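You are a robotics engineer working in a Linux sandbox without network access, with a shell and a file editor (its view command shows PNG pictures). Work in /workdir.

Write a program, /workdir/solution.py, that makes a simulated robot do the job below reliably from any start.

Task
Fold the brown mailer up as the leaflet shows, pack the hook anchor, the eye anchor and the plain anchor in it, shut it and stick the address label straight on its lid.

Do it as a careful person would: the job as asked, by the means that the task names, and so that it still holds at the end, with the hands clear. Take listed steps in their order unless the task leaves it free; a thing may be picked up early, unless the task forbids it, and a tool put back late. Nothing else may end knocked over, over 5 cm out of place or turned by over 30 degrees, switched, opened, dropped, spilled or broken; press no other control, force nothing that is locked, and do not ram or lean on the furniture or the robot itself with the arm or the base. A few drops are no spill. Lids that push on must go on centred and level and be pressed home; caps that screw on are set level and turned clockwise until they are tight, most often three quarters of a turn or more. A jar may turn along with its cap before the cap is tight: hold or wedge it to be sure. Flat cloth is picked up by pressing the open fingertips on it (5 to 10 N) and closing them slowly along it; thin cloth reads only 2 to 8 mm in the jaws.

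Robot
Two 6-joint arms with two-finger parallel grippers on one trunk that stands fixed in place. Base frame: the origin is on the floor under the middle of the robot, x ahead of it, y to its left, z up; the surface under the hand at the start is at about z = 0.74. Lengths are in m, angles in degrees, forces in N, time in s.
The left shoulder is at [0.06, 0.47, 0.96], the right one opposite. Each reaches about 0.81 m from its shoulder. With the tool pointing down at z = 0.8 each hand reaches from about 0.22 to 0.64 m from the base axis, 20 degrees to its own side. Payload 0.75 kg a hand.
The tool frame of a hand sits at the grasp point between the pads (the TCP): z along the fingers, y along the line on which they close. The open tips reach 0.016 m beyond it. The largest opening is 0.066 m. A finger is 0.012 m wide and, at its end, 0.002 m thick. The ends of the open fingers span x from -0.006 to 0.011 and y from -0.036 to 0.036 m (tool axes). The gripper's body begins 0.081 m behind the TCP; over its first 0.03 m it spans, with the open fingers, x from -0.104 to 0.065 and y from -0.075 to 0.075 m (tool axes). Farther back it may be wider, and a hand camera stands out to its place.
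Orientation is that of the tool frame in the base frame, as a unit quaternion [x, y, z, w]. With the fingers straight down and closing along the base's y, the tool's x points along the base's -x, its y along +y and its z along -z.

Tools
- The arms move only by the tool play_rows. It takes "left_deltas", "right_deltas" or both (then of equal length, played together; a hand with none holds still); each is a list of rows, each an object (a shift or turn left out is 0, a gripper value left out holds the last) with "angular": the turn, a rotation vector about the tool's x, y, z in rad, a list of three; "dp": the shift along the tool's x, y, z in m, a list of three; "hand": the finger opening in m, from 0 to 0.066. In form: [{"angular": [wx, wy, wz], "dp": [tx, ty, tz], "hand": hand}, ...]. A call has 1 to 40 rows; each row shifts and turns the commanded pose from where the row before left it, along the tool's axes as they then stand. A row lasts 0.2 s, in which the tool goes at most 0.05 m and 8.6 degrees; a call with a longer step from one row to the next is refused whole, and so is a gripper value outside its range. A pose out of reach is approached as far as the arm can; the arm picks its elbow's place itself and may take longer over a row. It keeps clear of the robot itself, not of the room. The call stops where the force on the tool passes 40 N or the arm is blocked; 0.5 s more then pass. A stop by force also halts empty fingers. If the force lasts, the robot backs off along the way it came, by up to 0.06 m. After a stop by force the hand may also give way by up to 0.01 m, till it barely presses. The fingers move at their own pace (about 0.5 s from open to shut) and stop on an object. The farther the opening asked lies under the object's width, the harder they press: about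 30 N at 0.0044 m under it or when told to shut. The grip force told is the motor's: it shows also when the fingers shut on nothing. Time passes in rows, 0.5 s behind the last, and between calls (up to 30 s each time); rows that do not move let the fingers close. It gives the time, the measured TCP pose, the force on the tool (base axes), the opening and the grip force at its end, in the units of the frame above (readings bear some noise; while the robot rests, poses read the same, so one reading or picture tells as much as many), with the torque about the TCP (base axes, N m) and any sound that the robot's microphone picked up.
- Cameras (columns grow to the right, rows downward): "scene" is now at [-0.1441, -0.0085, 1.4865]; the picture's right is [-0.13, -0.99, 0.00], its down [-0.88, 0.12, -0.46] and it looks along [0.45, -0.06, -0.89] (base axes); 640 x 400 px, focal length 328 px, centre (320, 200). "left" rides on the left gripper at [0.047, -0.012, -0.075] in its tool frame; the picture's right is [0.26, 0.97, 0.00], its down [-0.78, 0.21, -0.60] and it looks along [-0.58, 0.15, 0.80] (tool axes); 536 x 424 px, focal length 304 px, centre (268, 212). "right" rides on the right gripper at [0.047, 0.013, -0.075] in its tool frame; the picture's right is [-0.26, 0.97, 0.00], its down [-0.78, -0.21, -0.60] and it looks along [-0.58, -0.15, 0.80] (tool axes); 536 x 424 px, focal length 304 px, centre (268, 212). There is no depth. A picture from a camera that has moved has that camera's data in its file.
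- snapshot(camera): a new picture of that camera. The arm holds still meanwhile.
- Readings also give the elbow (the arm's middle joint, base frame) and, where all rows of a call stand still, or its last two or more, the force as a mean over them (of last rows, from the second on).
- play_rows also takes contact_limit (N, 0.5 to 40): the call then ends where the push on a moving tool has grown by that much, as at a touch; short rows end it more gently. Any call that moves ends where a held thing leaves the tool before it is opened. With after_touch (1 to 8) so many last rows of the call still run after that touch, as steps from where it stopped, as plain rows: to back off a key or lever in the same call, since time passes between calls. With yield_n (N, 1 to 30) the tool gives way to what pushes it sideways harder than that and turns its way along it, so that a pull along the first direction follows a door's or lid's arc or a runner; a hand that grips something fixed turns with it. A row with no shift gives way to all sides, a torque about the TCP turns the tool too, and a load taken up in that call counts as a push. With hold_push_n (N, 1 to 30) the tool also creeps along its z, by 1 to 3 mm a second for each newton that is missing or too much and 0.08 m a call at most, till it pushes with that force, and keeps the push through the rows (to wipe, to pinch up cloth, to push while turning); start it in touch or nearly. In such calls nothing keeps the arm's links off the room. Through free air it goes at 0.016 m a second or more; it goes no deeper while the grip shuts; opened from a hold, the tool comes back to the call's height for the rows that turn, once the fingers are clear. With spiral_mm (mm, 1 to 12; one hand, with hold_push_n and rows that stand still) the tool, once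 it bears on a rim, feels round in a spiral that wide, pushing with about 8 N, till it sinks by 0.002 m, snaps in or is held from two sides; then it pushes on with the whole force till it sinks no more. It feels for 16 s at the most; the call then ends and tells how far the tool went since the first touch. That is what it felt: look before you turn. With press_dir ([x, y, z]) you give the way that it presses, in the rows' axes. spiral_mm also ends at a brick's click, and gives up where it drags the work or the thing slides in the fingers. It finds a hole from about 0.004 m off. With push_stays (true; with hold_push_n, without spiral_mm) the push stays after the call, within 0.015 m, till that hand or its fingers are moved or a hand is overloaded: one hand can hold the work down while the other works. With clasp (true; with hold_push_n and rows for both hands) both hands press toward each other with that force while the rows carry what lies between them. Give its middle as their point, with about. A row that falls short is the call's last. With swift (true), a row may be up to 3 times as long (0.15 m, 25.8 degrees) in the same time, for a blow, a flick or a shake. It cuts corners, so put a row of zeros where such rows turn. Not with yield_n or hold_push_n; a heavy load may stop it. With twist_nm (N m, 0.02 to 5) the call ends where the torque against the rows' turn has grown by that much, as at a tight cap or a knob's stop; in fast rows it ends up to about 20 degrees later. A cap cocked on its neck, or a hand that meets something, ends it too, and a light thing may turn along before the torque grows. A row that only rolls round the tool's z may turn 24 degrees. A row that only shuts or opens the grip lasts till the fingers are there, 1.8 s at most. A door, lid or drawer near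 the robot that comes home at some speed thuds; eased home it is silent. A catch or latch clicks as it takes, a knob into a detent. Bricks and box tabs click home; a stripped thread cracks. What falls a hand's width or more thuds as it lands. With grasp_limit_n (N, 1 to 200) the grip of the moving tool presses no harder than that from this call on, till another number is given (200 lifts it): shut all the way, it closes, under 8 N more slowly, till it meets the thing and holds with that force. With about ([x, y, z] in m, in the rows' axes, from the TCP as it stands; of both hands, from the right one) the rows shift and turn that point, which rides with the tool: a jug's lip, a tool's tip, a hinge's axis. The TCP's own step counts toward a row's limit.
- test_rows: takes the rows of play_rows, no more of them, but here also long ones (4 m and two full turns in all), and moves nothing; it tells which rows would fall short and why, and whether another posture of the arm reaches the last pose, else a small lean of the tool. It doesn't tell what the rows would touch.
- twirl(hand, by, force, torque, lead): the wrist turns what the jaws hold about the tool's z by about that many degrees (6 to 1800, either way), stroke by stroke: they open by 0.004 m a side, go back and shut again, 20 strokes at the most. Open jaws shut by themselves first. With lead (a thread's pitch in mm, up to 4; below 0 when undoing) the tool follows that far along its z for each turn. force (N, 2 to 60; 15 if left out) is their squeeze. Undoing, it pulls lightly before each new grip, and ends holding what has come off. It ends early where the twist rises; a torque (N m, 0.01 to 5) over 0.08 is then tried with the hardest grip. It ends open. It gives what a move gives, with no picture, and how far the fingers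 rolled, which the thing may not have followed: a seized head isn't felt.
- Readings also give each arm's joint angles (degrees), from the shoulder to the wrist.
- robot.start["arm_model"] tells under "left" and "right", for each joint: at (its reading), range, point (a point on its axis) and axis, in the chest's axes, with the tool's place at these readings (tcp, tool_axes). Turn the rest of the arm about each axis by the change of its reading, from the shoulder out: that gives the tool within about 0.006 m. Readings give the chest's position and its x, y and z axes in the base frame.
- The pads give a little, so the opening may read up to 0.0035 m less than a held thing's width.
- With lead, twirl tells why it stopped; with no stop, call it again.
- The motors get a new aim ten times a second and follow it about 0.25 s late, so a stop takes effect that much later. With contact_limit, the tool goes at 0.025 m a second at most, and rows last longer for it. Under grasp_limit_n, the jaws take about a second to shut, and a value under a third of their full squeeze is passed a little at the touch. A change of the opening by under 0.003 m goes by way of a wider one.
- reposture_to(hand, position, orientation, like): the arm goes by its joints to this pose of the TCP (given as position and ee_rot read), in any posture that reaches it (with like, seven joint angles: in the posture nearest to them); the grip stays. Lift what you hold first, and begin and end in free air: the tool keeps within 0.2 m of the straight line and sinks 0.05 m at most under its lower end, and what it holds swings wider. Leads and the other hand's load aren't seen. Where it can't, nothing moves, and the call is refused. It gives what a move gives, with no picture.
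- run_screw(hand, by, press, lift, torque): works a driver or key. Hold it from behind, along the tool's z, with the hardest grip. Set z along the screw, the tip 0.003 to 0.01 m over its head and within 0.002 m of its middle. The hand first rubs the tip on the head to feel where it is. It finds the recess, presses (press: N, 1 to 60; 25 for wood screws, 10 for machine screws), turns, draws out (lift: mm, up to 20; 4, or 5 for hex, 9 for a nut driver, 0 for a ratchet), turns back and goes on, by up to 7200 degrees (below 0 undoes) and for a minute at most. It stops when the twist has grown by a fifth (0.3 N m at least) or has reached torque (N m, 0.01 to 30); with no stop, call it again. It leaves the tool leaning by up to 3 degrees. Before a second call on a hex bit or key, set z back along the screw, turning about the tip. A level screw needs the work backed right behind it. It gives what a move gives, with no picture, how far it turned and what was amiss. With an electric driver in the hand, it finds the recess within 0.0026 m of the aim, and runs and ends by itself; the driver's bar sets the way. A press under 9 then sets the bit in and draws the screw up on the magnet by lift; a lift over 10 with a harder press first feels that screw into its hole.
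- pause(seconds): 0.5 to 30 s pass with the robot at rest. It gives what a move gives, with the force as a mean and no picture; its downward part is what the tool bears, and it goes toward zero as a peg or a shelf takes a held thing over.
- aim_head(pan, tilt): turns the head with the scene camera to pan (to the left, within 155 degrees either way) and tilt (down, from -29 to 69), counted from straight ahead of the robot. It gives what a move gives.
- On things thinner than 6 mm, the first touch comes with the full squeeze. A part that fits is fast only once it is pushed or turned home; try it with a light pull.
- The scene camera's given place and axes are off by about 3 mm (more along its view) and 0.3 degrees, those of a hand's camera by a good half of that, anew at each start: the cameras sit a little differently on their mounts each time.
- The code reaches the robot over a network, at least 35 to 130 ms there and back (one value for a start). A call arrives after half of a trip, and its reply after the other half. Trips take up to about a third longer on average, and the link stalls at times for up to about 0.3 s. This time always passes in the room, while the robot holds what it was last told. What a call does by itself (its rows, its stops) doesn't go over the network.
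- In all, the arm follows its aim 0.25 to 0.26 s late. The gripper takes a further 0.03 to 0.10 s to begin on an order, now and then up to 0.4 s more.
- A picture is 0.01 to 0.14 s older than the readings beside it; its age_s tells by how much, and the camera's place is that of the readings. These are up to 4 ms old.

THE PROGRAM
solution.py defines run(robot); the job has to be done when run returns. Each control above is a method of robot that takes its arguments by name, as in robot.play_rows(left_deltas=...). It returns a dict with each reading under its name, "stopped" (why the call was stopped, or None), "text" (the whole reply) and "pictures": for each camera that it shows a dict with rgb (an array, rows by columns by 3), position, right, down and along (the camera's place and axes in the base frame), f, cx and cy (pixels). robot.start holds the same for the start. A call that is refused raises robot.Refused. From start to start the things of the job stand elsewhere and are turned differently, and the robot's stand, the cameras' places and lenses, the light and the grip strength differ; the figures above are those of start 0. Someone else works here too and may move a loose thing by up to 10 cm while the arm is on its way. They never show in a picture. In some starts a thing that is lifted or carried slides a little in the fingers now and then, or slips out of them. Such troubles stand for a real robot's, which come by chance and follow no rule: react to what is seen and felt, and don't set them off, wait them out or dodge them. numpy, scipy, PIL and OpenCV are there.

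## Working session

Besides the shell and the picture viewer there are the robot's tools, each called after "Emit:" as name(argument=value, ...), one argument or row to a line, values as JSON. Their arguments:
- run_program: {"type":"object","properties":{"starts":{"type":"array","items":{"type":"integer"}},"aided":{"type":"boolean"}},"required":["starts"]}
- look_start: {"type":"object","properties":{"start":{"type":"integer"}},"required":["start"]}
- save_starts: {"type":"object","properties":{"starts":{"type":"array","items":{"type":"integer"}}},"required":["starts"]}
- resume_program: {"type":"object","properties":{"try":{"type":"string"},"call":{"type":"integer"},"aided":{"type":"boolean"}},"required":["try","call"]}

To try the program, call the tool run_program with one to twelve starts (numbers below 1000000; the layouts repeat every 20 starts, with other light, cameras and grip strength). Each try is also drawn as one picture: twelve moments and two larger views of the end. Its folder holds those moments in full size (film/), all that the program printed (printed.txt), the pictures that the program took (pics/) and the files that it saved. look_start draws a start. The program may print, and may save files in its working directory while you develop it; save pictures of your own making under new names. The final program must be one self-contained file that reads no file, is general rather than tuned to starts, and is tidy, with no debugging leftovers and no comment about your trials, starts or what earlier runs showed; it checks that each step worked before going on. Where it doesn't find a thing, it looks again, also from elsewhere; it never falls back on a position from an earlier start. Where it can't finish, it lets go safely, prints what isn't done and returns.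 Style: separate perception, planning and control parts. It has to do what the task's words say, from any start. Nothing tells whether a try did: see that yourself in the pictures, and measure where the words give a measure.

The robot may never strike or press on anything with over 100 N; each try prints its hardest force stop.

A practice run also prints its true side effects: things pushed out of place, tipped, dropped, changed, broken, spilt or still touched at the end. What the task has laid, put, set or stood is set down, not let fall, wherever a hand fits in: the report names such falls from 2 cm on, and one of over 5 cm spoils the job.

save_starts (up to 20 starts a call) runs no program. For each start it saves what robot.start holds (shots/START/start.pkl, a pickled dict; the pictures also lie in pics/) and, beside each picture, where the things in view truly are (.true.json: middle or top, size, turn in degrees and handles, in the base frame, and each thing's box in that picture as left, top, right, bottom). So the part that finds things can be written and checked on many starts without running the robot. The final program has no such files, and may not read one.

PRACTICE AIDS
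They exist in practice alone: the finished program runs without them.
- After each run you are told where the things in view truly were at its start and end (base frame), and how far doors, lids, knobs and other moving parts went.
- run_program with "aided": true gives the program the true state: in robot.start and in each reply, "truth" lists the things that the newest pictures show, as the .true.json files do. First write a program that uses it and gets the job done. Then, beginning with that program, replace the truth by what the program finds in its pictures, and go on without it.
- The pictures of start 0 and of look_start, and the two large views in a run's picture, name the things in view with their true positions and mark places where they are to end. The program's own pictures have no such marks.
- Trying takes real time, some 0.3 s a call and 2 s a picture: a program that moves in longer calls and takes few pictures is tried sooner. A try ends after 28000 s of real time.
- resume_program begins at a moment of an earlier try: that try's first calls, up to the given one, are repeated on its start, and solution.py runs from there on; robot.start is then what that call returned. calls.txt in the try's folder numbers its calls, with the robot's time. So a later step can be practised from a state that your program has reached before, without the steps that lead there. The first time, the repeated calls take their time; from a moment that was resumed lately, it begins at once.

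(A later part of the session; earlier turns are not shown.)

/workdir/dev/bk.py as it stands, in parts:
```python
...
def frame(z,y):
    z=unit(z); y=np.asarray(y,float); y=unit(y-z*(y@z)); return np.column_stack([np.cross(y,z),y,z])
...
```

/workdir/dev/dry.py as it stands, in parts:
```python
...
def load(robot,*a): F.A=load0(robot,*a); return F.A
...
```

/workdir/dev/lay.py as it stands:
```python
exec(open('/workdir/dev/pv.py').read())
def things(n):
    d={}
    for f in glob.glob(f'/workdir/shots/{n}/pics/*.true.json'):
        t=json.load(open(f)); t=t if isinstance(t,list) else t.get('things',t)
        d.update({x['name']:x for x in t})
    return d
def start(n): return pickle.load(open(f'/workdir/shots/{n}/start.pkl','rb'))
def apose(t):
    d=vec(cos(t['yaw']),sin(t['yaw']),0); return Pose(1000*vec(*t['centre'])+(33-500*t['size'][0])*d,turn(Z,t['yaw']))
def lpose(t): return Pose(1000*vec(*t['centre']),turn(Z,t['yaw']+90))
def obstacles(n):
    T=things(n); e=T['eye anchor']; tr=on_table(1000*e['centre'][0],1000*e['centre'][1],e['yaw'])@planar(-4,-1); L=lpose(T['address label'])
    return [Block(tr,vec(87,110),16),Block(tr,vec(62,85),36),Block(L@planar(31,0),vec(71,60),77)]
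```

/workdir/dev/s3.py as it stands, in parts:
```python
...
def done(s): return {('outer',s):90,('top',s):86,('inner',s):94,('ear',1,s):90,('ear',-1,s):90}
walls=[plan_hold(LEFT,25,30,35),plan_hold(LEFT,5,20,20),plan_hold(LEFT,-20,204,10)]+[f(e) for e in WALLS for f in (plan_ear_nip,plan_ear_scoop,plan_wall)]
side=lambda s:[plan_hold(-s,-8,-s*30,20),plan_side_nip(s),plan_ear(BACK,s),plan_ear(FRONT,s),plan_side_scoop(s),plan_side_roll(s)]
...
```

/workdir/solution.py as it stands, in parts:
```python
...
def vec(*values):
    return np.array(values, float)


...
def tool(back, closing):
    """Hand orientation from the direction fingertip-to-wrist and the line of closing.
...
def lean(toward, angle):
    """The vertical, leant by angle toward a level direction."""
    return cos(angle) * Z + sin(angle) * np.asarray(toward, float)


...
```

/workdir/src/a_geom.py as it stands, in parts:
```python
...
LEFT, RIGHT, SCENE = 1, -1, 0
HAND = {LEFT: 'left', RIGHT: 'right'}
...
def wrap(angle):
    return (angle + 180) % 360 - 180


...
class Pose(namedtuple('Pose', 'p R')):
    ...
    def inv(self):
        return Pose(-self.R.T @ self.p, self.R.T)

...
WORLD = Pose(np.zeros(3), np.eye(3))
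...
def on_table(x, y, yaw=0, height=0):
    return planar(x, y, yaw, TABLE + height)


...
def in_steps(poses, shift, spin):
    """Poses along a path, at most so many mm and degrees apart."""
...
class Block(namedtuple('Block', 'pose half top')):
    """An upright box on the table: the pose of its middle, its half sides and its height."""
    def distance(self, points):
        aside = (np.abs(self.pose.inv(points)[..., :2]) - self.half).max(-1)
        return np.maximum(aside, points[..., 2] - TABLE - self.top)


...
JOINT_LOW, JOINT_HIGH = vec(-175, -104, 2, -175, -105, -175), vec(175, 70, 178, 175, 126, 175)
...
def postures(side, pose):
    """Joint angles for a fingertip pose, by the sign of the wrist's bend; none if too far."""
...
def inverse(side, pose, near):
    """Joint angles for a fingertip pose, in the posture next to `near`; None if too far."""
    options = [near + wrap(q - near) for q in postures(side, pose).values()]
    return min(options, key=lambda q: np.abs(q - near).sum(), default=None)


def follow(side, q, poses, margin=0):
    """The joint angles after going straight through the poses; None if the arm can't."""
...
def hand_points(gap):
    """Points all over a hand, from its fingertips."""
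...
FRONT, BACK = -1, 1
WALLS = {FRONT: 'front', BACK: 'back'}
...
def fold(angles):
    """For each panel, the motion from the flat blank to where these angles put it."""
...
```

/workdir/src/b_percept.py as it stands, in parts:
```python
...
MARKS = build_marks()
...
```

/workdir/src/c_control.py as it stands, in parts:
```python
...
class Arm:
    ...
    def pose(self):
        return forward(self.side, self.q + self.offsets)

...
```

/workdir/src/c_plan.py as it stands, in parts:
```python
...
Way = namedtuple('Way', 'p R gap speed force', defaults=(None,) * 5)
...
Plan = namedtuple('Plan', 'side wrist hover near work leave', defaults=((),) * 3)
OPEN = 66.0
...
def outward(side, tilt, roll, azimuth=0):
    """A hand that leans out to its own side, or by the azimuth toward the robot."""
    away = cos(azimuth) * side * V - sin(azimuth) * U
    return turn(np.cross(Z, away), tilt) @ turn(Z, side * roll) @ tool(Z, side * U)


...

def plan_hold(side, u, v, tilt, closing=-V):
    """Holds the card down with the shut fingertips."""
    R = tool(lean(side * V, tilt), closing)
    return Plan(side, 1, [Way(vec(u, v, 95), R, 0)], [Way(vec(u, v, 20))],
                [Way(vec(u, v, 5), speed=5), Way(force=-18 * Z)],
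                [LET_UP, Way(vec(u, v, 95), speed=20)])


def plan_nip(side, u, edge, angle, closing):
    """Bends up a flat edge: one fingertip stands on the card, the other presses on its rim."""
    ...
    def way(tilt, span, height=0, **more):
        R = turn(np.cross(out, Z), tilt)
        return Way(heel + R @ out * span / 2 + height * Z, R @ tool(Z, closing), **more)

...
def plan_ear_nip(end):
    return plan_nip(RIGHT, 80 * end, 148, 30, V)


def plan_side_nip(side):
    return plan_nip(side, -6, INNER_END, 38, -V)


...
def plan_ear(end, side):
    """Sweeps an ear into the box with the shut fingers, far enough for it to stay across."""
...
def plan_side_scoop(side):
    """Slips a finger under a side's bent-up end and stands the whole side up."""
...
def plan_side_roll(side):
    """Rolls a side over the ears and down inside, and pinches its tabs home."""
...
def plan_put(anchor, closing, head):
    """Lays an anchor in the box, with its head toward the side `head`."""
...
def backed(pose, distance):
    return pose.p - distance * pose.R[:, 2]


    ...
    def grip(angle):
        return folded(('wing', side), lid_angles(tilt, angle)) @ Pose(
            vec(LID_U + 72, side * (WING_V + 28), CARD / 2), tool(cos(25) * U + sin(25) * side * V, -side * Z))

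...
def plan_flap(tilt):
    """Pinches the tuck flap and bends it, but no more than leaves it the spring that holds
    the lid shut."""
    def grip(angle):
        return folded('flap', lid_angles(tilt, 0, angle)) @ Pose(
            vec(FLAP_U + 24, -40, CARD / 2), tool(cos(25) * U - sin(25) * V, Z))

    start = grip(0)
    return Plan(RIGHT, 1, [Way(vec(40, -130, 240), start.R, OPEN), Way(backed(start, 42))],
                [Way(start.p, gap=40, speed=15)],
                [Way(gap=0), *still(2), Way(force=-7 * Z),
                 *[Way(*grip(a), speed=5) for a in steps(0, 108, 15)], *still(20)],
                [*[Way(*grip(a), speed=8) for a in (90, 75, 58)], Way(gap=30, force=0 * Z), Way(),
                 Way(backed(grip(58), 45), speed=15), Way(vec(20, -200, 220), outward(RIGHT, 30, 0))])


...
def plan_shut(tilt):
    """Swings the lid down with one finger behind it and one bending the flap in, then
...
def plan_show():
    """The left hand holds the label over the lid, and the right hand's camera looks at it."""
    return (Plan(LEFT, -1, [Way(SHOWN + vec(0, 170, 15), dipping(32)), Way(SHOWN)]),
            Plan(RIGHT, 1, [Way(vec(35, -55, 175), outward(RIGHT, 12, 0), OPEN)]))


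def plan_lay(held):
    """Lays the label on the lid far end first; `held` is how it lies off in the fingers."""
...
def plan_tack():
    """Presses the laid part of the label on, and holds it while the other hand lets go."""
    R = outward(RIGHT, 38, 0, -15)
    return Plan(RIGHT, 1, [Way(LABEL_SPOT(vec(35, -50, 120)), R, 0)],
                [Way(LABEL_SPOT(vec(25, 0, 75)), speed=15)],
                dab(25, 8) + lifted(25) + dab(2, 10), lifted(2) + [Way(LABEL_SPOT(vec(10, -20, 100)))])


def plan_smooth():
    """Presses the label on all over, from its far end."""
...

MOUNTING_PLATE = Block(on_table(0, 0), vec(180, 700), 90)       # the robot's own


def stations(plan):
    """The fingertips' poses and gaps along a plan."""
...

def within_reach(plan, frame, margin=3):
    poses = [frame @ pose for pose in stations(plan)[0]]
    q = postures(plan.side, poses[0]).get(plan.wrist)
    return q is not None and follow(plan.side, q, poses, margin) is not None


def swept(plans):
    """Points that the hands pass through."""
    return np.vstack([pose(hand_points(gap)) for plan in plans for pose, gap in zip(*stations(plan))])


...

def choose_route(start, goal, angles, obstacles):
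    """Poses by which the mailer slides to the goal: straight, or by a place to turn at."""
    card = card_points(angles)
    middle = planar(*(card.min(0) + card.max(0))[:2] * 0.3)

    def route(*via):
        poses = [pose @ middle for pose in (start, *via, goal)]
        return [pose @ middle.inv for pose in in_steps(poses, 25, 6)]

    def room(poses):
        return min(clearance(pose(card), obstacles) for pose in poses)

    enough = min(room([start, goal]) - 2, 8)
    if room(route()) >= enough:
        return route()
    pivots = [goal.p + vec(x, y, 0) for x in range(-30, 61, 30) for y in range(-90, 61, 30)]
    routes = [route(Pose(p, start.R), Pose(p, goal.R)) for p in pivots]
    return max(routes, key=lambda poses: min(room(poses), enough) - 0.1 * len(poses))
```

```bash
cd /workdir; sed -n 247,312p src/z_dev.py | cut -c1-260; ls runs/052_start18 runs/052_start18/* | head -40; head -20 runs/052_start18/calls.txt
```

```text
    go(A,side,Way(O(208,4),speed=4),*[Way(P(a,108),speed=6) for a in (8,15)],tag='in')
    for aa in ((25,35,45),(55,65,75),(83,90)): go(A,side,*[Way(P(a,106),speed=10) for a in aa],tag=str(aa[-1]))
    A.wait(4)
    go(A,side,*[Way(P(a,106),speed=15) for a in (75,60,45)],Way(P(42,135),speed=15),tag='free')
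def roll_side(A,side,u=-8):
    def W(I,l,g,speed=6):
        R=side_R(side,l); return Way(vec(u,side*I[0],I[1])-side*R[:,1]*g/2,R,g,speed)
    go(A,side,W((215,100),25,52,20),W((205,60),25,52,20),learn=True,tag='ready')
    go(A,side,*[W((101+120*cos(a),120*sin(a)-18),25,52,10) for a in (42,55,65,78,90)],tag='up')
    for k in ([((83,98),25,52),((68,88),25,52)],[((58,76),25,52)],[((52,62),25,53)],[((54,45),21,49)],[((62,31),15,40)],[((76,22),8,25)],[((90,20),3,10)]):
        go(A,side,*[W(*x) for x in k],tag=str(k[-1]))
    go(A,side,Way(gap=0),Way(),Way(),Way(),tag='shut')
def erect(A,end,side):
    R=ori(side,0,45,-60)
    if end==BACK:
        go(A,side,Way(vec(60,side*185,110),R),Way(vec(135,side*175,115)),Way(vec(125,side*118,110)),Way(vec(56,side*118,112),speed=8),Way(),tag='erect')
        go(A,side,Way(vec(90,side*125,112),speed=12),Way(vec(90,side*185,120)),tag='free')
    else:
        go(A,side,Way(vec(-50,side*150,75),R),Way(vec(-85,side*125,65)),Way(vec(-85,side*86,40)),Way(vec(-62,side*86,40),speed=4),Way(),tag='erect')
        go(A,side,Way(vec(-78,side*90,42),speed=8),Way(vec(-70,side*150,85)),tag='free')
def roll_side(A,side,u=-8):
    def W(I,l,g,speed=6):
        R=side_R(side,l); return Way(vec(u,side*I[0],I[1])-side*R[:,1]*g/2,R,g,speed)
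    A.move(side,W((215,100),25,52,20),W((205,60),25,52,20),learn=True)
    go(A,side,*[W((101+120*cos(a),120*sin(a)-18),25,52,10) for a in (42,55,65,78,90)],*[W(*x) for x in (((83,98),25,52),((68,88),25,52),((58,76),25,54),((50,62),25,57))],tag='over')
    for k in ([((51,45),21,54),((60,30),15,44)],[((76,20),8,26)],[((89,16),3,12)]):
        if not go(A,side,*[W(*x) for x in k],tag=str(k[-1])): go(A,side,W(*k[-1]),tag='again')
        print([l for l in A.robot.last['text'].split('\n') if not l.startswith(('left','right','chest','head','clock'))])
    go(A,side,Way(gap=0),Way(),Way(),Way(force=-8*Z),Way(),tag='shut')
    print([l for l in A.robot.last['text'].split('\n') if not l.startswith(('left','right','chest','head','clock'))],[k for k in A.robot.last if not k.startswith(('left','right'))])
def carry(A,side,target):
    T=A.goal(side); rel=A.frame.inv@target; rel=Pose(rel.p*[1,1,0],rel.R); G=rel@T
    go(A,side,Way(force=0*Z),Way(G.p,G.R,speed=15),Way(),tag='carry')
    A.bel.put(target,3,1.5); A.frame=A.bel.place
def roll_side(A,side,u=-8):
    def W(I,l,g,speed=6):
        R=side_R(side,l); return Way(vec(u,side*I[0],I[1])-side*R[:,1]*g/2,R,g,speed)
    A.move(side,W((215,100),25,52,20),W((205,60),25,52,20),learn=True)
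    go(A,side,*[W((101+120*cos(a),120*sin(a)-18),25,52,10) for a in (42,55,65,78,90)],*[W(*x) for x in (((83,98),25,52),((68,88),25,52),((58,76),25,54),((50,62),25,57))],tag='over')
    go(A,side,*[W(*x) for x in (((51,45),21,54),((60,30),15,44),((76,20),8,26),((89,16),3,12))],tag='in'); log(A,'',[-side])
    go(A,side,Way(gap=0),Way(),Way(),Way(force=-8*Z),Way(),tag='shut')
def roll_side(A,side,u=-8):
    def W(I,l,g,speed=6):
        R=side_R(side,l); return Way(vec(u,side*I[0],I[1])-side*R[:,1]*g/2,R,g,speed)
    A.move(side,W((215,100),25,52,20),W((205,60),25,52,20),learn=True)
    go(A,side,*[W((101+120*cos(a),120*sin(a)-18),25,52,10) for a in (42,55,65,78,90)],*[W(*x) for x in (((83,98),25,52),((68,88),25,52),((58,76),25,54),((50,62),25,57))],tag='over')
    go(A,side,*[W(*x) for x in (((51,45),21,54),((55,28),16,50),((62,19),12,43))],tag='low')
    go(A,side,*[W(*x) for x in (((76,22),7,28),((90,30),3,12))],tag='in'); log(A,'',[-side])
    go(A,side,Way(gap=6),Way(),Way(),tag='shut')
    go(A,side,Way(force=-15*Z),Way(),tag='down')
def tab(A,side):
    a=tangles(A); print('     tab',[a[(k,side)] for k in('outer','top','inner')],folded(('inner',side),a)(vec(0,side*222,1.5))[1:].round(1))
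TURNED=vec(50,30,100,30,45,-130)
def roll_side(A,side,u=-8):
    def W(I,l,g,speed=6):
        R=ori(side,0,l,np.interp(I[0],(110,205),(-90,-72))); return Way(vec(u,side*I[0],I[1])-side*R[:,1]*g/2,R,g,speed)
    w=W((190,135),15,OPEN)
    A.move(side,Way(w.p+[0,0,10])); A.reposture(side,w.p,w.R,TURNED)
    A.move(side,W((200,110),20,OPEN,20),learn=True); A.bel.doubt(1.5,.5); look(A,side)
    A.move(side,W((215,100),22,52,20),W((205,60),22,52,20),learn=True)
    go(A,side,*[W((101+120*cos(a),120*sin(a)-18),25,52,10) for a in (42,55,65,78,90)],*[W(*x) for x in (((83,98),25,52),((68,88),25,52),((58,76),25,54),((50,62),25,57))],tag='over')
    go(A,side,*[W(*x) for x in (((51,45),21,54),((55,28),16,50),((62,19),12,43),((76,22),8,28),((89,30),5,12))],tag='in'); tab(A,side)
    c=vec(u,side*95,30)
    for k in range(2):
        go(A,side,Way(c,side_R(side,5,0),0,force=0*Z),Way(),Way(),tag='shut'); tab(A,side)
        go(A,side,Way(force=-8*Z),Way(R=side_R(side,0,0)),Way(),tag='0'); tab(A,side)
runs/052_start18/calls.txt
runs/052_start18/film.png
runs/052_start18/printed.txt
runs/052_start18/s0.pkl
runs/052_start18/s0.png
runs/052_start18/s1.pkl
runs/052_start18/s1.png
runs/052_start18/s2.pkl
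runs/052_start18/s2.png
runs/052_start18/s3.pkl
runs/052_start18/s3.png
runs/052_start18/s4.pkl
runs/052_start18/s4.png
runs/052_start18/s5.pkl
runs/052_start18/s5.png
runs/052_start18/s9.pkl
runs/052_start18/s9.png
runs/052_start18/solution.py
runs/052_start18/st312.pkl
runs/052_start18/st323.pkl
runs/052_start18/t0.pkl
runs/052_start18/t0.png
runs/052_start18/t1.pkl
runs/052_start18/t1.png
runs/052_start18/t2.pkl
runs/052_start18/t2.png
runs/052_start18/t3.pkl
runs/052_start18/t3.png
runs/052_start18/t4.pkl
runs/052_start18/t4.png
runs/052_start18/t5.pkl
runs/052_start18/t5.png

runs/052_start18:
calls.txt
film
film.png
pics
printed.txt
s0.pkl
1 1.3 s aim_head
2 1.4 s snapshot
3 3.7 s play_rows
4 3.8 s snapshot
5 4.9 s snapshot
6 9.5 s play_rows
7 9.7 s snapshot
8 10.4 s snapshot
9 14.7 s play_rows
10 14.8 s snapshot
11 15.4 s snapshot
12 16.0 s snapshot
13 17.5 s play_rows
14 20.8 s play_rows
15 22.6 s play_rows
16 22.8 s snapshot
17 24.0 s play_rows
18 25.9 s play_rows
19 27.8 s play_rows
20 29.0 s play_rows
```

```bash
cd /workdir; cat dev/clear.py | head -60; cat dev/dry.py | head -70; python3 - <<'E'
import pickle
d=pickle.load(open('shots/0/start.pkl','rb'))
print(d.keys()); print(d['text'][:2500]); print({k:(v if k!='rgb' else v.shape) for k,v in d['pictures']['scene'].items()})
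E
```

```text
# offline clearance checker
import sys; sys.path.insert(0,'/workdir/src')
exec(open('/workdir/src/a_geom.py').read()); exec(open('/workdir/src/c_control.py').read())
np.set_printoptions(precision=1,suppress=True,linewidth=200)
def poly_pts(o,step=4):
    lo,hi=o.min(0),o.max(0); g=np.stack(np.meshgrid(np.arange(lo[0],hi[0],step),np.arange(lo[1],hi[1],step)),-1).reshape(-1,2)
    c=o.astype(np.float32); g=g[[cv2.pointPolygonTest(c,(float(a),float(b)),False)>=0 for a,b in g]]
    e=np.vstack([np.linspace(a,b,int(np.linalg.norm(b-a)/2)+2) for a,b in zip(o,np.roll(o,-1,0))])
    P=np.vstack([g,e]); return np.c_[P,np.full(len(P),1.5)]
PTS={n:poly_pts(p.outline) for n,p in PANELS.items()}
BOXES={'rail':((-34.5,25.5),(-75,75),(92,122)),'housing':((-106.5,-30),(-35,35),(100,150)),'cam':((25,60),(-25,25),(80,104)),'body':((-34,30),(-45,45),(122,216))}
def gdist(P,g,smin=0):
    x,y,s=P[:,0],abs(P[:,1])-g/2,-P[:,2]; D={}
    D['finger']=np.max([smin-s,s-92,(abs(x)-5-.36*s)*.94,abs(x)-30,.096*np.maximum(s-10,0)-y,(y-2-.46*s)*.91,y-30],0)
    for n,b in BOXES.items():
        d=np.stack([np.maximum(r[0]-c,c-r[1]) for r,c in zip(b,(x,P[:,1],s))]); D[n]=np.where(d.max(0)>0,np.linalg.norm(np.maximum(d,0),axis=0),d.max(0))
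    return D
def gpts(g):
    P=[]
    for s in np.arange(0,93,6.):
        for sg in (1,-1):
            for a in (1,0,-1):
                w=min(30,5+.36*s); P+=[(a*w,sg*(g/2+.096*max(s-10,0)),-s),(a*w,sg*(g/2+min(30,2+.46*s)),-s)]
    for b in BOXES.values():
        G=np.stack(np.meshgrid(*[np.linspace(r[0],r[1],int((r[1]-r[0])/12)+2) for r in b]),-1).reshape(-1,3)*[1,1,-1]; P+=list(G)
    return np.array(P)
def nm(n): return n if isinstance(n,str) else n[0]+''.join('+' if k>0 else '-' for k in n[1:])
Q0={1:vec(40,20,90,0,60,40),-1:vec(40,20,90,0,60,40)}
def check(side,p,R,g,angles={},box=on_table(320,0,0),other=None,lim=12,smin=6,q0=None,show=True,tag=''):
    T=Pose(np.asarray(p,float),R); out={}
    for n in PANELS:
        D=gdist(T.inv(folded(n,angles)(PTS[n])),g,smin)
        k=min(D,key=lambda k:D[k].min()); out[nm(n)+':'+k]=D[k].min()-1.5
    G=gpts(g); far=G[:,2]<-30; W=(box@T)(G)
    out['table']=W[far,2].min()-TABLE
    out['plate']=np.maximum(W[:,0]-180,W[:,2]-830).min()
    out['tray']=np.max([W[:,1]+230,W[:,2]-np.where(W[:,1]<-255,775,757),240-W[:,0]],0).min()
    out['feeder']=np.max([190-W[:,1],W[:,2]-817,345-W[:,0]],0).min()
    if other is not None:
        D=gdist(T.inv(Pose(np.asarray(other[0],float),other[1])(gpts(other[2]))),g); out['other']=min(d.min() for d in D.values())-10
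    q=inverse(side,box@T,Q0[side] if q0 is None else q0)
    if show: print(tag,np.round(p),'q',None if q is None else np.round(q).astype(int),' '.join(f'{k}={v:.0f}' for k,v in out.items() if v<lim))
    return out,q
# dry run of solution.py with a robot that follows its commands exactly
import sys,io,contextlib
exec(open('/workdir/dev/clear.py').read())
G=dict(); exec(compile(open('/workdir/solution.py').read(),'solution.py','exec'),G)
class Fake:
    class Refused(Exception): pass
    def __init__(s): s.start={}; s.t=0; s.A=None; s.worst={}
    def reply(s):
        r={'stopped':None,'text':'','pictures':{}}
        for sd,a in s.A.arm.items():
            q=s.q.get(sd); q=a.q_goal if q is None else q
            T=forward(sd,q)@Pose(-TIP,np.eye(3))
            r.update({a.name+'_position':T.p/1000,a.name+'_ee_rot':Rotation.from_matrix(T.R).as_quat(),a.name+'_width':max(a.gap,0)/1000,a.name+'_ft_force':[0,0,0],a.name+'_joint angles':np.insert(q,2,0),a.name+'_grip_force':0})
        s.q={}; return r
    q={}
    def play_rows(s,**k): s.t+=0.7+0.2*len(k.get('left_deltas') or k.get('right_deltas')); return s.reply()
    def pause(s,seconds): s.t+=seconds; return s.reply()
    def reposture_to(s,hand,like,**k): s.t+=4; s.q={1 if hand=='left' else -1:np.delete(like,2)}; return s.reply()
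    def snapshot(s,camera): return s.reply()
    def aim_head(s,**k): return s.reply()
F=Fake(); load0=G['load']
def load(robot,*a): F.A=load0(robot,*a); return F.A
G['load']=load
for n in ('look','snap','rebox','log','tips','save'): G[n]=lambda *a,**k:None
row0=G['Arm'].row_to; seen={}
def row_to(self,goal,gap,force):
    import traceback
    where=' '.join(f'{f.name}:{f.lineno}' for f in traceback.extract_stack() if f.filename=='solution.py' and f.name not in('go','move','play','row'))
    q=inverse(self.side,goal,self.q_goal)
    if q is None or (q<JOINT_LOW).any() or (q>JOINT_HIGH).any(): print('REACH',where,F.A.frame.inv(goal.p),q)
    r=row0(self,goal,gap,force)
    P=gpts(gap); W=goal(P); far=P[:,2]<-30; o=F.A.arm[-self.side]
    m=dict(table=W[far,2].min()-TABLE,plate=np.maximum(W[:,0]-180,W[:,2]-830).min(),tray=np.max([W[:,1]+230,W[:,2]-np.where(W[:,1]<-255,775,757),240-W[:,0]],0).min(),feeder=np.max([190-W[:,1],W[:,2]-817,345-W[:,0]],0).min(),
       other=min(d.min() for d in gdist(goal.inv(o.goal(gpts(o.gap))),gap).values())-5,joint=min((q-JOINT_LOW).min(),(JOINT_HIGH-q).min()),q5=abs(q[4]))
    for k,v in m.items():
        if v<8 and v<seen.get((where,k),(99,))[0]: seen[where,k]=(v,F.A.frame.inv(goal.p).round(),q.round())
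    return r
G['Arm'].row_to=row_to
try: G['run'](F)
finally:
    for (w,k),v in seen.items(): print(k,round(v[0]),w,v[1],v[2] if k in('joint','q5') else '')
    print('time',round(F.t))
dict_keys(['stopped', 'text', 'clock', 'left_position', 'left_ee_rot', 'left_ft_force', 'left_torque', 'left_width', 'left_grip_force', 'left_joint angles', 'left_elbow', 'right_position', 'right_ee_rot', 'right_ft_force', 'right_torque', 'right_width', 'right_grip_force', 'right_joint angles', 'right_elbow', 'chest position', 'chest axes', 'head pan, tilt', 'pictures', 'arm_model'])
clock: 0.0
left_position: [0.2838, 0.0557, 1.0388]
left_ee_rot: [0.002, 1.0, 0.011, -0.005]
left_ft_force: [0.0, 0.3, -0.9]
left_torque: [0.01, -0.05, 0.0]
left_width: 0.0661
left_grip_force: 0.1
left_joint angles: [61.6, 24.2, 0.0, 60.2, 0.0, 97.0, 61.4]
left_elbow: [0.1412, 0.3169, 1.2077]
right_position: [0.3732, -0.3161, 1.0765]
right_ee_rot: [-0.001, 1.0, -0.004, -0.009]
right_ft_force: [-0.8, -0.6, 0.9]
right_torque: [0.01, 0.01, 0.02]
right_width: 0.0661
right_grip_force: 0.0
right_joint angles: [26.2, -1.2, 0.0, 88.3, 0.0, 94.0, 26.0]
right_elbow: [0.1087, -0.4466, 1.2591]
chest position: [0.0, 0.0002, 0.96]
chest axes: [[1.0, 0.0, 0.0], [0.0, 1.0, 0.0], [0.0, 0.0, 1.0]]
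head pan, tilt: [-7.7, 62.7]
{'position': array([-0.1441, -0.0085,  1.4865]), 'right': array([-0.1342, -0.991 ,  0.    ]), 'down': array([-0.8809,  0.1193, -0.4581]), 'along': array([ 0.4539, -0.0615, -0.8889]), 'f': 327.7, 'cx': 320.0, 'cy': 200.0, 'age_s': 0.033, 'rgb': (400, 640, 3)}
```

View /workdir/start0/pics/000_scene.png

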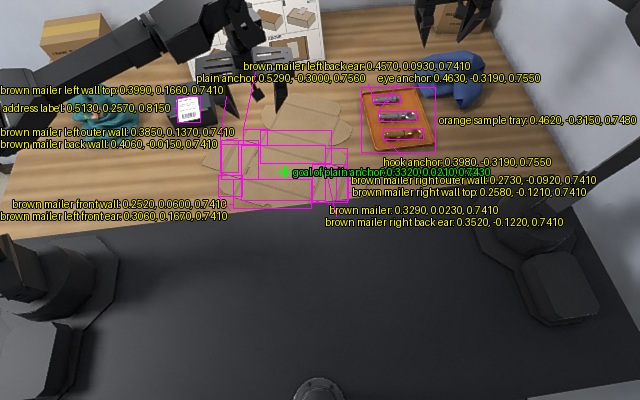

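```bash
cd /workdir; cat > /tmp/t.py <<'E'
exec(open('/workdir/dev/s3.py').read().split("if __name__")[0])
def why(plan,frame):
    poses=[frame@p for p in stations(plan)[0]]
    q=postures(plan.side,poses[0]).get(plan.wrist)
    if q is None: return 'far'
    m=(99,None)
    for p in in_steps(poses,30,8):
        l,q=q,inverse(plan.side,p,q)
        if q is None: return 'far2'
        d=np.minimum(q-JOINT_LOW,JOINT_HIGH-q)
        if d.min()<m[0]: m=(round(d.min()),int(d.argmin()),q.round(),frame.inv(p.p).round())
        if abs(q-l).max()>35: return 'jump',l,q
    return m
if __name__=='__main__':
  W=on_table(340,25)
  for c in (V,-V,U,-U): print(c,why(plan_hold(LEFT,25,30,35,c),W),why(plan_hold(LEFT,5,20,20,c),W),why(plan_hold(LEFT,-20,204,10,c),W))
  for a in (25,30):
    for e in WALLS: print(a,e,why(plan_nip(RIGHT,80*e,148,a,V),W),why(plan_nip(RIGHT,80*e,148,a,-V),W))
  for P in (on_table(390,-25),on_table(385,-15),on_table(370,-15),on_table(390,-25,10),on_table(390,-25,-10)): print(why(plan_flap(-6),P))
E
cp /tmp/t.py dev/why.py; python3 dev/why.py
```

```text
[0. 1. 0.] (31, 1, array([ 43.,  39., 102.,  63.,  28., -11.]), array([25., 30.,  5.])) (31, 1, array([51., 39., 94., 23., 33., 32.]), array([ 5., 20.,  5.])) (47, 1, array([ 38.,  23., 125.,  18.,  27.,  22.]), array([-20., 204.,   5.]))
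[-0. -1. -0.] (-17, 5, array([  44.,   39.,  103.,   65.,   27., -192.]), array([25., 30.,  5.])) (28, 5, array([  51.,   39.,   95.,   24.,   32., -147.]), array([ 5., 20.,  5.])) (18, 5, array([  38.,   23.,  126.,   18.,   26., -157.]), array([-20., 204.,   5.]))
[1. 0. 0.] (31, 1, array([  44.,   39.,  102.,   63.,   28., -101.]), array([25., 30.,  5.])) (31, 1, array([ 51.,  39.,  94.,  23.,  33., -57.]), array([ 5., 20.,  5.])) (47, 1, array([ 39.,  23., 125.,  17.,  27., -67.]), array([-20., 204.,   5.]))
[-1. -0. -0.] (31, 1, array([ 43.,  39., 103.,  65.,  27.,  77.]), array([25., 30.,  5.])) (31, 1, array([ 51.,  39.,  95.,  24.,  32., 122.]), array([ 5., 20.,  5.])) (47, 1, array([ 38.,  23., 126.,  18.,  26., 112.]), array([-20., 204.,   5.]))
25 -1 (22, 1, array([ 67.,  48.,  75., -10.,  80.,  70.]), array([ -80., -113.,   16.])) (22, 1, array([  67.,   48.,   76.,   -9.,   80., -109.]), array([ -80., -113.,   16.]))
25 1 (0, 1, array([ 52.,  70.,  31., -15.,  99.,  53.]), array([  80., -113.,   16.])) (2, 1, array([  53.,   68.,   36.,  -15.,   97., -126.]), array([  80., -113.,   16.]))
30 -1 (18, 1, array([ 67.,  52.,  69., -11.,  88.,  71.]), array([ -80., -112.,   19.])) (19, 1, array([  68.,   51.,   70.,  -11.,   87., -109.]), array([ -80., -112.,   19.]))
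30 1 far2 far2
('jump', array([ 52.1,   7.1, 115.4, -58. ,  16. ,   2.5]), array([ 47.3,   4.6, 115. , -19.5,  17. , -34.9]))
('jump', array([ 53.7,   7.9, 114.3, -58.6,  17.4,   4.1]), array([ 49. ,   5.3, 114.1, -22.9,  17.8, -30.5]))
(27, 1, array([  63.,   43.,  113., -143.,   82.,   71.]), array([ 51., -40., 163.]))
('jump', array([ 47.4,  19.4, 100.4,  -6.9,  13.3, -56.1]), array([ 49. ,  18.9, 105.3, -59.1,   6.4,  -6. ]))
(26, 1, array([  64.,   44.,  110., -132.,   84.,   66.]), array([ 51., -40., 163.]))
```

```bash
cd /workdir; python3 - <<'E'
import re
s=open('src/c_plan.py').read()
s=s.replace('''def plan_hold(side, u, v, tilt, closing=-V):
    """Holds the card down with the shut fingertips."""
    R = tool(lean(side * V, tilt), closing)
    return Plan(side, 1, [Way(vec(u, v, 95), R, 0)], [Way(vec(u, v, 20))],''','''def plan_hold(side, u, v, tilt, closing=-V):
    """Holds the card down with the shut fingertips."""
    R = tool(lean(side * V, tilt), closing)
    return Plan(side, 1, [Way(vec(u, v, 95), R, OPEN)], [Way(vec(u, v, 70), gap=0), Way(vec(u, v, 20))],''')
s=s.replace("plan_nip(RIGHT, 80 * end, 148, 30, V)","plan_nip(RIGHT, 80 * end, 148, 25, V)")
s=s.replace('''                 Way(backed(grip(58), 45), speed=15), Way(vec(20, -200, 220), outward(RIGHT, 30, 0))])''','''                 Way(backed(grip(58), 45), speed=15), Way(backed(grip(58), 45) - 150 * V)])''')
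open('src/c_plan.py','w').write(s)
s=open('dev/s3.py').read()
s=s.replace("plan_hold(LEFT,25,30,35),plan_hold(LEFT,5,20,20),plan_hold(LEFT,-20,204,10)","plan_hold(LEFT,25,30,35,V),plan_hold(LEFT,5,20,20,V),plan_hold(LEFT,-20,204,10,V)")
open('dev/s3.py','w').write(s)
E
grep -l "def front\|wall" runs/0[23]*/solution.py | tail -3; export OMP_NUM_THREADS=1; (python3 dev/s3.py 0 > /tmp/s30 2>&1 &  python3 dev/s3.py 1 > /tmp/s31 2>&1; wait); cat /tmp/s30 /tmp/s31
```

```text
runs/037_start18/solution.py
runs/038_start18/solution.py
runs/039_start18/solution.py
W [1, 1, 1, 1, 1, 1, 0, 1, 1]
R [1, 1, 1, 1, 1, 1]
L [1, 1, 1, 1, 1, 1]
P [1, 1, 1, 1, 1, 1, 1, 1, 1, 1, 1, 1, 1, 1, 1, 1, 1, 1, 1]
0 | W(328,17,5) 25/14/38/13 | R(352,49,5) 54/12/92/11 | L(357,-78,-5) 47/42/17/11 | P(390,-25,0) 77/53/20/14 31s
2 | W(340,9,5) 40/13/20/25 | R(352,25,5) 24/21/61/11 | L(333,-86,-10) 62/55/10/11 | P(390,-25,0) 97/53/25/14 33s
4 | W(328,9,10) 21/12/20/19 | R(328,41,10) 12/28/47/8 | L(357,-126,-5)! 48/44/14/11 | P(390,-25,0) 99/53/27/14 38s
6 | W(328,17,5) 15/14/20/13 | R(340,49,10) 25/13/61/11 | L(333,-94,-10) 27/48/4/11 | P(390,-25,0) 80/53/21/14 33s
8 | W(340,9,5) 25/25/20/25 | R(352,17,5) 13/19/96/11 | L(333,-94,-10) 62/51/14/11 | P(390,-25,0) 99/53/27/14 32s
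10 | W(340,1,5) 17/12/20/25 | R(340,49,10) 11/38/60/11 | L(345,-86,-5) 68/61/6/7 | P(390,-25,0) 95/53/22/14 32s
12 | W(328,17,5) 25/14/63/13 | R(352,49,5) 52/12/93/11 | L(357,-70,-5) 52/49/11/11 | P(390,-25,0) 80/53/37/14 30s
14 | W(340,9,5) 25/14/20/25 | R(352,17,5) 15/19/97/11 | L(333,-94,-10) 62/51/13/11 | P(390,-25,0) 81/53/20/14 32s
16 | W(328,17,5) 26/8/20/13 | R(352,25,5) 15/10/97/11 | L(357,-78,-5) 37/55/11/11 | P(390,-25,0) 66/61/41/14 31s
18 | W(328,17,5) 25/14/58/13 | R(352,49,5) 54/12/99/11 | L(357,-70,-5) 52/49/22/11 | P(390,-25,0) 80/53/28/14 32s
1 | W(328,1,5) 11/12/20/13 | R(328,41,10) 10/28/49/8 | L(321,-102,-10) 56/49/1/1 | P(390,-25,0) 88/53/20/14 36s
3 | W(340,-7,10) 14/14/20/31 | R(388,1,0) 12/8/88/11 | L(333,-94,-10) 48/59/6/11 | P(390,-25,0) 86/61/36/14 35s
5 | W(328,9,5) 15/49/13/13 | R(364,1,0) 15/42/97/9 | L(333,-94,-10) 96/99/9/11 | P(390,-25,0) 99/66/27/14 35s
7 | W(328,17,5) 25/14/28/13 | R(352,49,5) 31/12/97/11 | L(357,-70,-5) 52/49/18/11 | P(390,-25,0) 80/53/37/14 34s
9 | W(328,17,5) 25/14/37/13 | R(352,49,5) 36/12/74/11 | L(357,-70,-5) 52/49/15/11 | P(390,-25,0) 80/53/41/14 32s
11 | W(328,17,5) 25/14/64/13 | R(352,49,5) 54/12/99/11 | L(357,-70,-5) 52/49/16/11 | P(390,-25,0) 80/53/41/14 31s
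13 | W(328,17,5) 25/14/20/13 | R(352,49,5) 20/12/99/11 | L(357,-70,-5) 52/49/24/11 | P(390,-25,0) 80/53/41/14 30s
15 | W(328,-31,5) 17/14/20/13 | R(328,57,15) 4/42/42/11 | L(357,-134,-5)! 42/38/12/11 | P(390,-25,0) 99/53/27/14 38s
17 | W(328,9,10) 13/9/20/19 | R(328,49,10) 10/10/52/8 | L(333,-94,-10) 17/42/6/11 | P(390,-25,0) 75/53/27/14 31s
19 | W(328,17,5) 21/9/18/13 | R(340,49,10) 11/13/50/11 | L(333,-94,-5) 31/29/0/0 | P(390,-25,0) 80/53/20/14 32s
```

```bash
cd /workdir; cat > /tmp/t.py <<'E'
exec(open('/workdir/dev/why.py').read().split("if __name__")[0])
names={'W':'h1 h2 h3 nipF scoopF wallF nipB scoopB wallB','R':'hold nip earB earF scoop roll','L':'hold nip earB earF scoop roll'}
for k,w,a,P in ST[:3]:
    for nm,p in zip(names[k].split(),P):
        ys=[y for y in range(-200,200,10) if within_reach(p,on_table(340,y))]
        H=swept([p]); low=H[H[:,2]<30]; mid=H[H[:,2]<85]; pl=H[H[:,2]<98]
        print(k,nm,'y',min(ys),max(ys),'v<30',low[:,1].min().round(),low[:,1].max().round(),'v<85',mid[:,1].min().round(),mid[:,1].max().round(),'umax<85',mid[:,0].max().round(),'umin',pl[:,0].min().round())
for n in (1,6,15,19,4,10):
    O=obstacles(n); print(n,O[2].pose(vec([-71,-60,0],[-71,60,0],[71,-60,0]))[:,:2].round().tolist(),O[0].pose(vec([-87,-110,0],[-87,110,0],[87,-110,0],[87,110,0]))[:,:2].round().tolist())
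E
python3 /tmp/t.py
```

```text
Traceback (most recent call last):
  File "/tmp/t.py", line 1, in <module>
    exec(open('/workdir/dev/why.py').read().split("if __name__")[0])
    ~~~~^^^^^^^^^^^^^^^^^^^^^^^^^^^^^^^^^^^^^^^^^^^^^^^^^^^^^^^^^^^^
  File "<string>", line 1
    exec(open('/workdir/dev/s3.py').read().split("
                                                 ^
SyntaxError: unterminated string literal (detected at line 1)
```

```bash
cd /workdir; sed -i '1s/.*/exec(open("\/workdir\/dev\/s3.py").read().split("if __name__")[0])/' /tmp/t.py; python3 /tmp/t.py
```

```text
W h1 y -170 190 v<30 28.0 66.0 v<85 28.0 161.0 umax<85 131.0 umin -35.0
W h2 y -130 190 v<30 17.0 40.0 v<85 13.0 122.0 umax<85 39.0 umin -55.0
W h3 y -200 190 v<30 199.0 221.0 v<85 185.0 294.0 umax<85 14.0 umin -80.0
W nipF y -200 100 v<30 -165.0 -57.0 v<85 -183.0 -6.0 umax<85 -46.0 umin -140.0
W scoopF y -200 190 v<30 -268.0 -100.0 v<85 -290.0 -85.0 umax<85 20.0 umin -149.0
W wallF y -200 180 v<30 -265.0 -109.0 v<85 -299.0 -101.0 umax<85 106.0 umin -144.0
W nipB y -200 10 v<30 -165.0 -57.0 v<85 -183.0 -6.0 umax<85 114.0 umin 20.0
W scoopB y -200 100 v<30 -214.0 -98.0 v<85 -281.0 -84.0 umax<85 215.0 umin 34.0
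W wallB y -200 120 v<30 -230.0 -109.0 v<85 -280.0 -109.0 umax<85 213.0 umin -118.0
R hold y -150 120 v<30 27.0 50.0 v<85 23.0 132.0 umax<85 52.0 umin -114.0
R nip y -200 90 v<30 -236.0 -110.0 v<85 -254.0 -46.0 umax<85 54.0 umin -112.0
R earB y -200 180 v<30 -261.0 -55.0 v<85 -301.0 -55.0 umax<85 155.0 umin -126.0
R earF y -200 190 v<30 -210.0 -57.0 v<85 -297.0 -57.0 umax<85 60.0 umin -175.0
R scoop y -200 190 v<30 -263.0 -180.0 v<85 -330.0 -138.0 umax<85 52.0 umin -114.0
R roll y 10 130 v<30 -114.0 -53.0 v<85 -307.0 -45.0 umax<85 19.0 umin -59.0
L hold y -120 150 v<30 -50.0 -27.0 v<85 -132.0 -23.0 umax<85 52.0 umin -114.0
L nip y -90 190 v<30 110.0 236.0 v<85 46.0 254.0 umax<85 54.0 umin -112.0
L earB y -180 190 v<30 55.0 261.0 v<85 55.0 301.0 umax<85 155.0 umin -126.0
L earF y -200 190 v<30 57.0 210.0 v<85 57.0 297.0 umax<85 60.0 umin -175.0
L scoop y -200 190 v<30 180.0 263.0 v<85 138.0 330.0 umax<85 52.0 umin -114.0
L roll y -130 -10 v<30 53.0 114.0 v<85 45.0 307.0 umax<85 19.0 umin -59.0
1 [[374.0, 207.0], [384.0, 326.0], [515.0, 194.0]] [[300.0, -278.0], [520.0, -278.0], [300.0, -452.0], [520.0, -452.0]]
6 [[423.0, 184.0], [372.0, 292.0], [552.0, 244.0]] [[350.0, -228.0], [570.0, -228.0], [350.0, -402.0], [570.0, -402.0]]
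15 [[356.0, 209.0], [352.0, 329.0], [498.0, 214.0]] [[334.0, -281.0], [554.0, -277.0], [337.0, -455.0], [557.0, -451.0]]
19 [[389.0, 201.0], [391.0, 321.0], [531.0, 198.0]] [[300.0, -228.0], [520.0, -228.0], [300.0, -402.0], [520.0, -402.0]]
4 [[368.0, 218.0], [364.0, 338.0], [510.0, 223.0]] [[300.0, -278.0], [520.0, -278.0], [300.0, -452.0], [520.0, -452.0]]
10 [[371.0, 242.0], [410.0, 356.0], [505.0, 196.0]] [[295.0, -282.0], [515.0, -274.0], [301.0, -456.0], [521.0, -448.0]]
```

```bash
cd /workdir; python3 - <<'E'
s=open('src/c_plan.py').read()
s=s.replace("return Way(heel + R @ out * span / 2 + height * Z, R @ tool(Z, closing), **more)","return Way(heel + R @ out * span / 2 + height * Z, R @ tool(lean(-U, 10), closing), **more)")
s=s.replace("plan_nip(RIGHT, 80 * end, 148, 25, V)","plan_nip(RIGHT, 80 * end, 148, 28, V)")
a=s.index("def within_reach"); b=s.index("def choose_route")
s=s[:a]+'''def within_reach(plan, frame):
    poses = [frame @ pose for pose in stations(plan)[0]]
    q = postures(plan.side, poses[0]).get(plan.wrist)
    return q is not None and follow(plan.side, q, poses, JOINT_MARGIN) is not None


def swept(plans):
    """Points that the hands pass through."""
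    return np.vstack([pose(hand_points(gap)) for plan in plans for pose, gap in zip(*stations(plan))])


def card_points(angles):
    places = fold(angles)
    return np.vstack([places[name](np.linspace(a, b, 2 + int(np.linalg.norm(b - a) / 15)))
                      for name in NAMES for a, b, _ in MARKS[name]])


def clearance(points, obstacles):
    return min(obstacle.distance(points).min() for obstacle in obstacles)


def choose_site(here, wish, angles, plans, obstacles, tolerance):
    """A place near the wished one with room and reach for the plans; None if here will do."""
    card, hands = card_points(angles), swept(plans)
    hands = hands[(hands[:, 2] < 105) & (np.linalg.norm(hands[:, :2], axis=1) > 110)]
    hands = np.vstack([np.unique(np.round(hands / 3) * 3, axis=0), 0 * Z])

    def detour(site):
        return np.sum(np.r_[(site.p - wish.p)[:2] / (30, 45), wrap(site.yaw - wish.yaw) / 10] ** 2)

    def cost(site):
        room = min(clearance(site(card), obstacles),
                   clearance(site(hands), [*obstacles, MOUNTING_PLATE]))
        return detour(site) + (max(16 - room, 0) / 4) ** 2

    def fits(site):
        return all(within_reach(plan, site) for plan in plans)

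    best, least = None, cost(here) - tolerance if fits(here) else 30
    sites = [on_table(wish.p[0] + x, wish.p[1] + y, wish.yaw + yaw) for x in range(-48, 49, 12)
             for y in range(-72, 73, 12) for yaw in range(-20, 21, 5)]
    for site in sorted(sites, key=detour):
        if detour(site) < least and cost(site) < least and fits(site):
            best, least = site, cost(site)
    return best


'''+s[b:]
s=s.replace('''MOUNTING_PLATE = Block(on_table(0, 0), vec(180, 700), 90)       # the robot's own
''','''MOUNTING_PLATE = Block(on_table(0, 0), vec(180, 700), 90)       # the robot's own
JOINT_MARGIN = vec(3, 4, 6, 7, 6, 7)
''')
open('src/c_plan.py','w').write(s)
E
cat > dev/s3.py <<'E'
exec(open('/workdir/dev/lay.py').read())
UP={'front':87,'back':84}
def done(s): return {('outer',s):90,('top',s):86,('inner',s):94,('ear',1,s):90,('ear',-1,s):90}
walls=[plan_hold(LEFT,25,30,35,V),plan_hold(LEFT,5,20,20,V),plan_hold(LEFT,-20,204,10,V)]+[f(e) for e in WALLS for f in (plan_ear_nip,plan_ear_scoop,plan_wall)]
ears=lambda s:[plan_hold(-s,-8,-s*30,20),plan_side_nip(s),plan_ear(BACK,s),plan_ear(FRONT,s)]
roll=lambda s:[plan_hold(-s,-8,-s*30,20),plan_side_scoop(s),plan_side_roll(s)]
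lid=[f(s,-6) for s in HAND for f in (plan_wing_bend,plan_wing_squeeze)]+[plan_flap(-6),plan_shut(-6),*plan_show(),plan_lay(WORLD),plan_tack(),plan_smooth(),*map(plan_seat,HAND)]+[plan_put(a,c,-1) for a in ANCHORS for c in (U,-U)]
ST=[('W',on_table(340,15,5),{},walls),('Re',on_table(350,35,5),UP,ears(RIGHT)),('Rr',on_table(350,35,5),UP,roll(RIGHT)),('Le',on_table(350,-85,-5),{**UP,**done(RIGHT)},ears(LEFT)),('Lr',on_table(340,-95,0),{**UP,**done(RIGHT)},roll(LEFT)),('P',on_table(390,-25),{**UP,**done(RIGHT),**done(LEFT)},lid)]
if __name__=='__main__':
  if sys.argv[1]=='0':
    for k,w,a,P in ST: print(k,[int(within_reach(p,w)) for p in P])
  for n in range(int(sys.argv[1]),20,2):
    O=obstacles(n); o=f'{n}'; t=time.time(); s=on_table(900,0)
    for k,w,a,P in ST:
        n_=choose_site(s,w,a,P,O,1.5); s=n_ or s; H=s(swept(P)); C=s(card_points(a))
        o+=f' | {k}'+(f'({s.p[0]:.0f},{s.p[1]:.0f},{s.yaw:.0f})' if n_ else '=')+f'{"" if all(within_reach(p,s) for p in P) else "!"} '+'/'.join('%d'%min(99,x) for x in (clearance(C,O),clearance(H,O[:2]),clearance(H,O[2:]),clearance(H,[MOUNTING_PLATE])))
    print(o,f'{time.time()-t:.0f}s',flush=True)
E
export OMP_NUM_THREADS=1; (python3 dev/s3.py 0 > /tmp/s30 2>&1 &  python3 dev/s3.py 1 > /tmp/s31 2>&1; wait); cat /tmp/s30 /tmp/s31
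```

```text
Still running in the background as job /tmp/bash_jobs.1000/51f0578b60ed (pid 6748).
```

```bash
cat /tmp/s30 /tmp/s31; kill -- -$(cat /tmp/bash_jobs.1000/51f0578b60ed/pid)
```

```text
W [1, 1, 1, 1, 1, 1, 1, 1, 1]
Re [1, 1, 1, 1]
Rr [1, 1, 0]
Le [1, 1, 1, 1]
Lr [1, 1, 1]
P [1, 1, 1, 1, 1, 1, 1, 1, 1, 1, 1, 1, 1, 0, 1, 1, 1, 1, 1]
0 | W(340,15,5) 23/13/30/12 | Re(374,47,10) 50/20/76/19 | Rr(350,59,5) 64/15/92/46 | Le(350,-85,-5) 40/35/18/11 | Lr= 40/35/58/46 | P=! 40/48/41/-15 69s
2 | W(352,15,5) 28/17/20/24 | Re= 28/22/62/11 | Rr(350,47,5) 22/29/60/46 | Le(350,-97,-5) 56/49/11/11 | Lr= 56/49/25/46 | P=! 56/53/63/-15 72s
4 | W(340,15,15) 22/15/20/19 | Re= 22/20/59/11 | Rr(314,47,5) 10/34/49/11 | Le(374,-97,-10) 60/49/22/19 | Lr(328,-95,0) 66/51/22/34 | P=! 66/53/65/-21 66s
6 | W(352,15,5) 12/13/20/24 | Re(350,35,15) 38/20/63/13 | Rr(338,71,10) 17/22/53/28 | Le(350,-109,-10) 12/31/18/11 | Lr(340,-95,0) 34/29/33/46 | P=! 34/44/41/-18 73s
8 | W(352,15,5) 14/25/20/24 | Re= 14/30/98/11 | Rr(326,47,5) 13/36/80/23 | Le(374,-97,-10) 60/49/14/19 | Lr(340,-95,0) 66/51/27/46 | P=! 66/58/71/-18 78s
10 | W(340,3,10) 19/12/20/19 | Re= 19/20/99/11 | Rr(314,47,5) 19/37/66/11 | Le(350,-97,-5) 62/49/17/11 | Lr(340,-107,0) 60/49/22/46 | P=! 60/53/72/-18 72s
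12 | W(340,15,5) 23/13/53/12 | Re(374,47,10) 46/20/84/19 | Rr(350,59,5) 54/15/95/46 | Le(374,-85,-10) 36/35/32/19 | Lr(340,-95,0) 34/29/70/46 | P=! 34/44/84/-18 66s
14 | W(352,15,5) 17/19/20/24 | Re= 17/27/98/11 | Rr(338,11,-5) 15/15/98/19 | Le(350,-97,-5) 62/49/15/11 | Lr= 62/49/17/46 | P=! 62/53/56/-15 61s
16 | W(340,15,15) 25/12/20/19 | Re= 25/10/99/11 | Rr(350,23,0) 18/59/99/49 | Le(374,-85,-10) 25/55/36/19 | Lr(340,-95,0) 36/55/29/46 | P=! 36/61/86/-18 48s
18 | W(340,15,5) 23/13/49/12 | Re(374,47,10) 50/20/99/19 | Rr(350,59,5) 64/15/99/46 | Le(374,-85,-10) 36/35/25/19 | Lr(340,-95,0) 34/29/99/46 | P=! 34/44/72/-18 62s
1 | W(340,3,10) 14/12/20/19 | Re= 14/20/64/11 | Rr(314,47,5) 11/34/51/11 | Le(350,-109,-5) 56/49/15/11 | Lr(340,-95,0) 66/51/15/46 | P=! 66/53/49/-18 74s
3 | W(340,-9,10) 16/14/20/19 | Re= 16/10/98/11 | Rr(362,-13,-10) 20/59/97/20 | Le(374,-85,-10) 44/56/22/19 | Lr(340,-119,-5) 31/55/18/37 | P=! 31/57/89/-18 78s
5 | W(340,3,10) 21/45/20/19 | Re= 21/51/99/11 | Rr(338,11,-5) 12/42/92/19 | Le(374,-85,-10) 99/99/22/19 | Lr(340,-107,0) 91/87/24/46 | P=! 91/53/84/-18 65s
7 | W(340,15,5) 23/13/23/12 | Re(374,47,10) 28/20/94/19 | Rr(350,59,5) 30/15/89/46 | Le(374,-85,-10) 36/35/23/19 | Lr(340,-95,0) 34/29/57/46 | P=! 34/44/78/-18 75s
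9 | W(340,15,5) 23/13/26/12 | Re(374,47,10) 31/20/69/19 | Rr(350,59,5) 35/15/75/46 | Le(374,-85,-10) 36/35/27/19 | Lr(340,-95,0) 34/29/56/46 | P=! 34/44/81/-18 79s
11 | W(340,15,5) 23/13/52/12 | Re(374,47,10) 45/20/89/19 | Rr(350,59,5) 54/15/89/46 | Le(374,-85,-10) 36/35/41/19 | Lr(340,-95,0) 34/29/73/46 | P=! 34/44/81/-18 68s
13 | W(340,15,5) 23/13/20/12 | Re(374,47,10) 19/20/99/19 | Rr(338,59,5) 20/15/99/35 | Le(374,-85,-10) 36/35/29/19 | Lr(340,-95,0) 34/29/63/46 | P=! 34/44/86/-18 64s
15 | W(340,3,15) 14/12/20/19 | Re= 14/20/62/11 | Rr(374,-25,-15) 9/15/85/10 | Le(350,-97,-15) 59/52/14/13 | Lr(340,-83,5) 69/63/21/21 | P=! 79/53/41/-18 61s
17 | W(328,15,10) 14/9/20/7 | Re(338,35,15) 20/14/68/11 | Rr(314,47,5) 10/22/54/11 | Le(374,-97,-10) 17/33/17/19 | Lr(328,-95,0) 23/42/15/34 | P=! 23/46/70/-21 57s
19 | W(328,27,10) 3/11/22/7 | Re(350,47,15) 14/19/49/13 | Rr(326,59,5) 13/15/53/23 | Le(350,-109,-5) 16/29/15/11 | Lr(340,-95,0) 34/29/28/46 | P=! 34/43/47/-18 69sbash: kill: (-6748) - No such process
```

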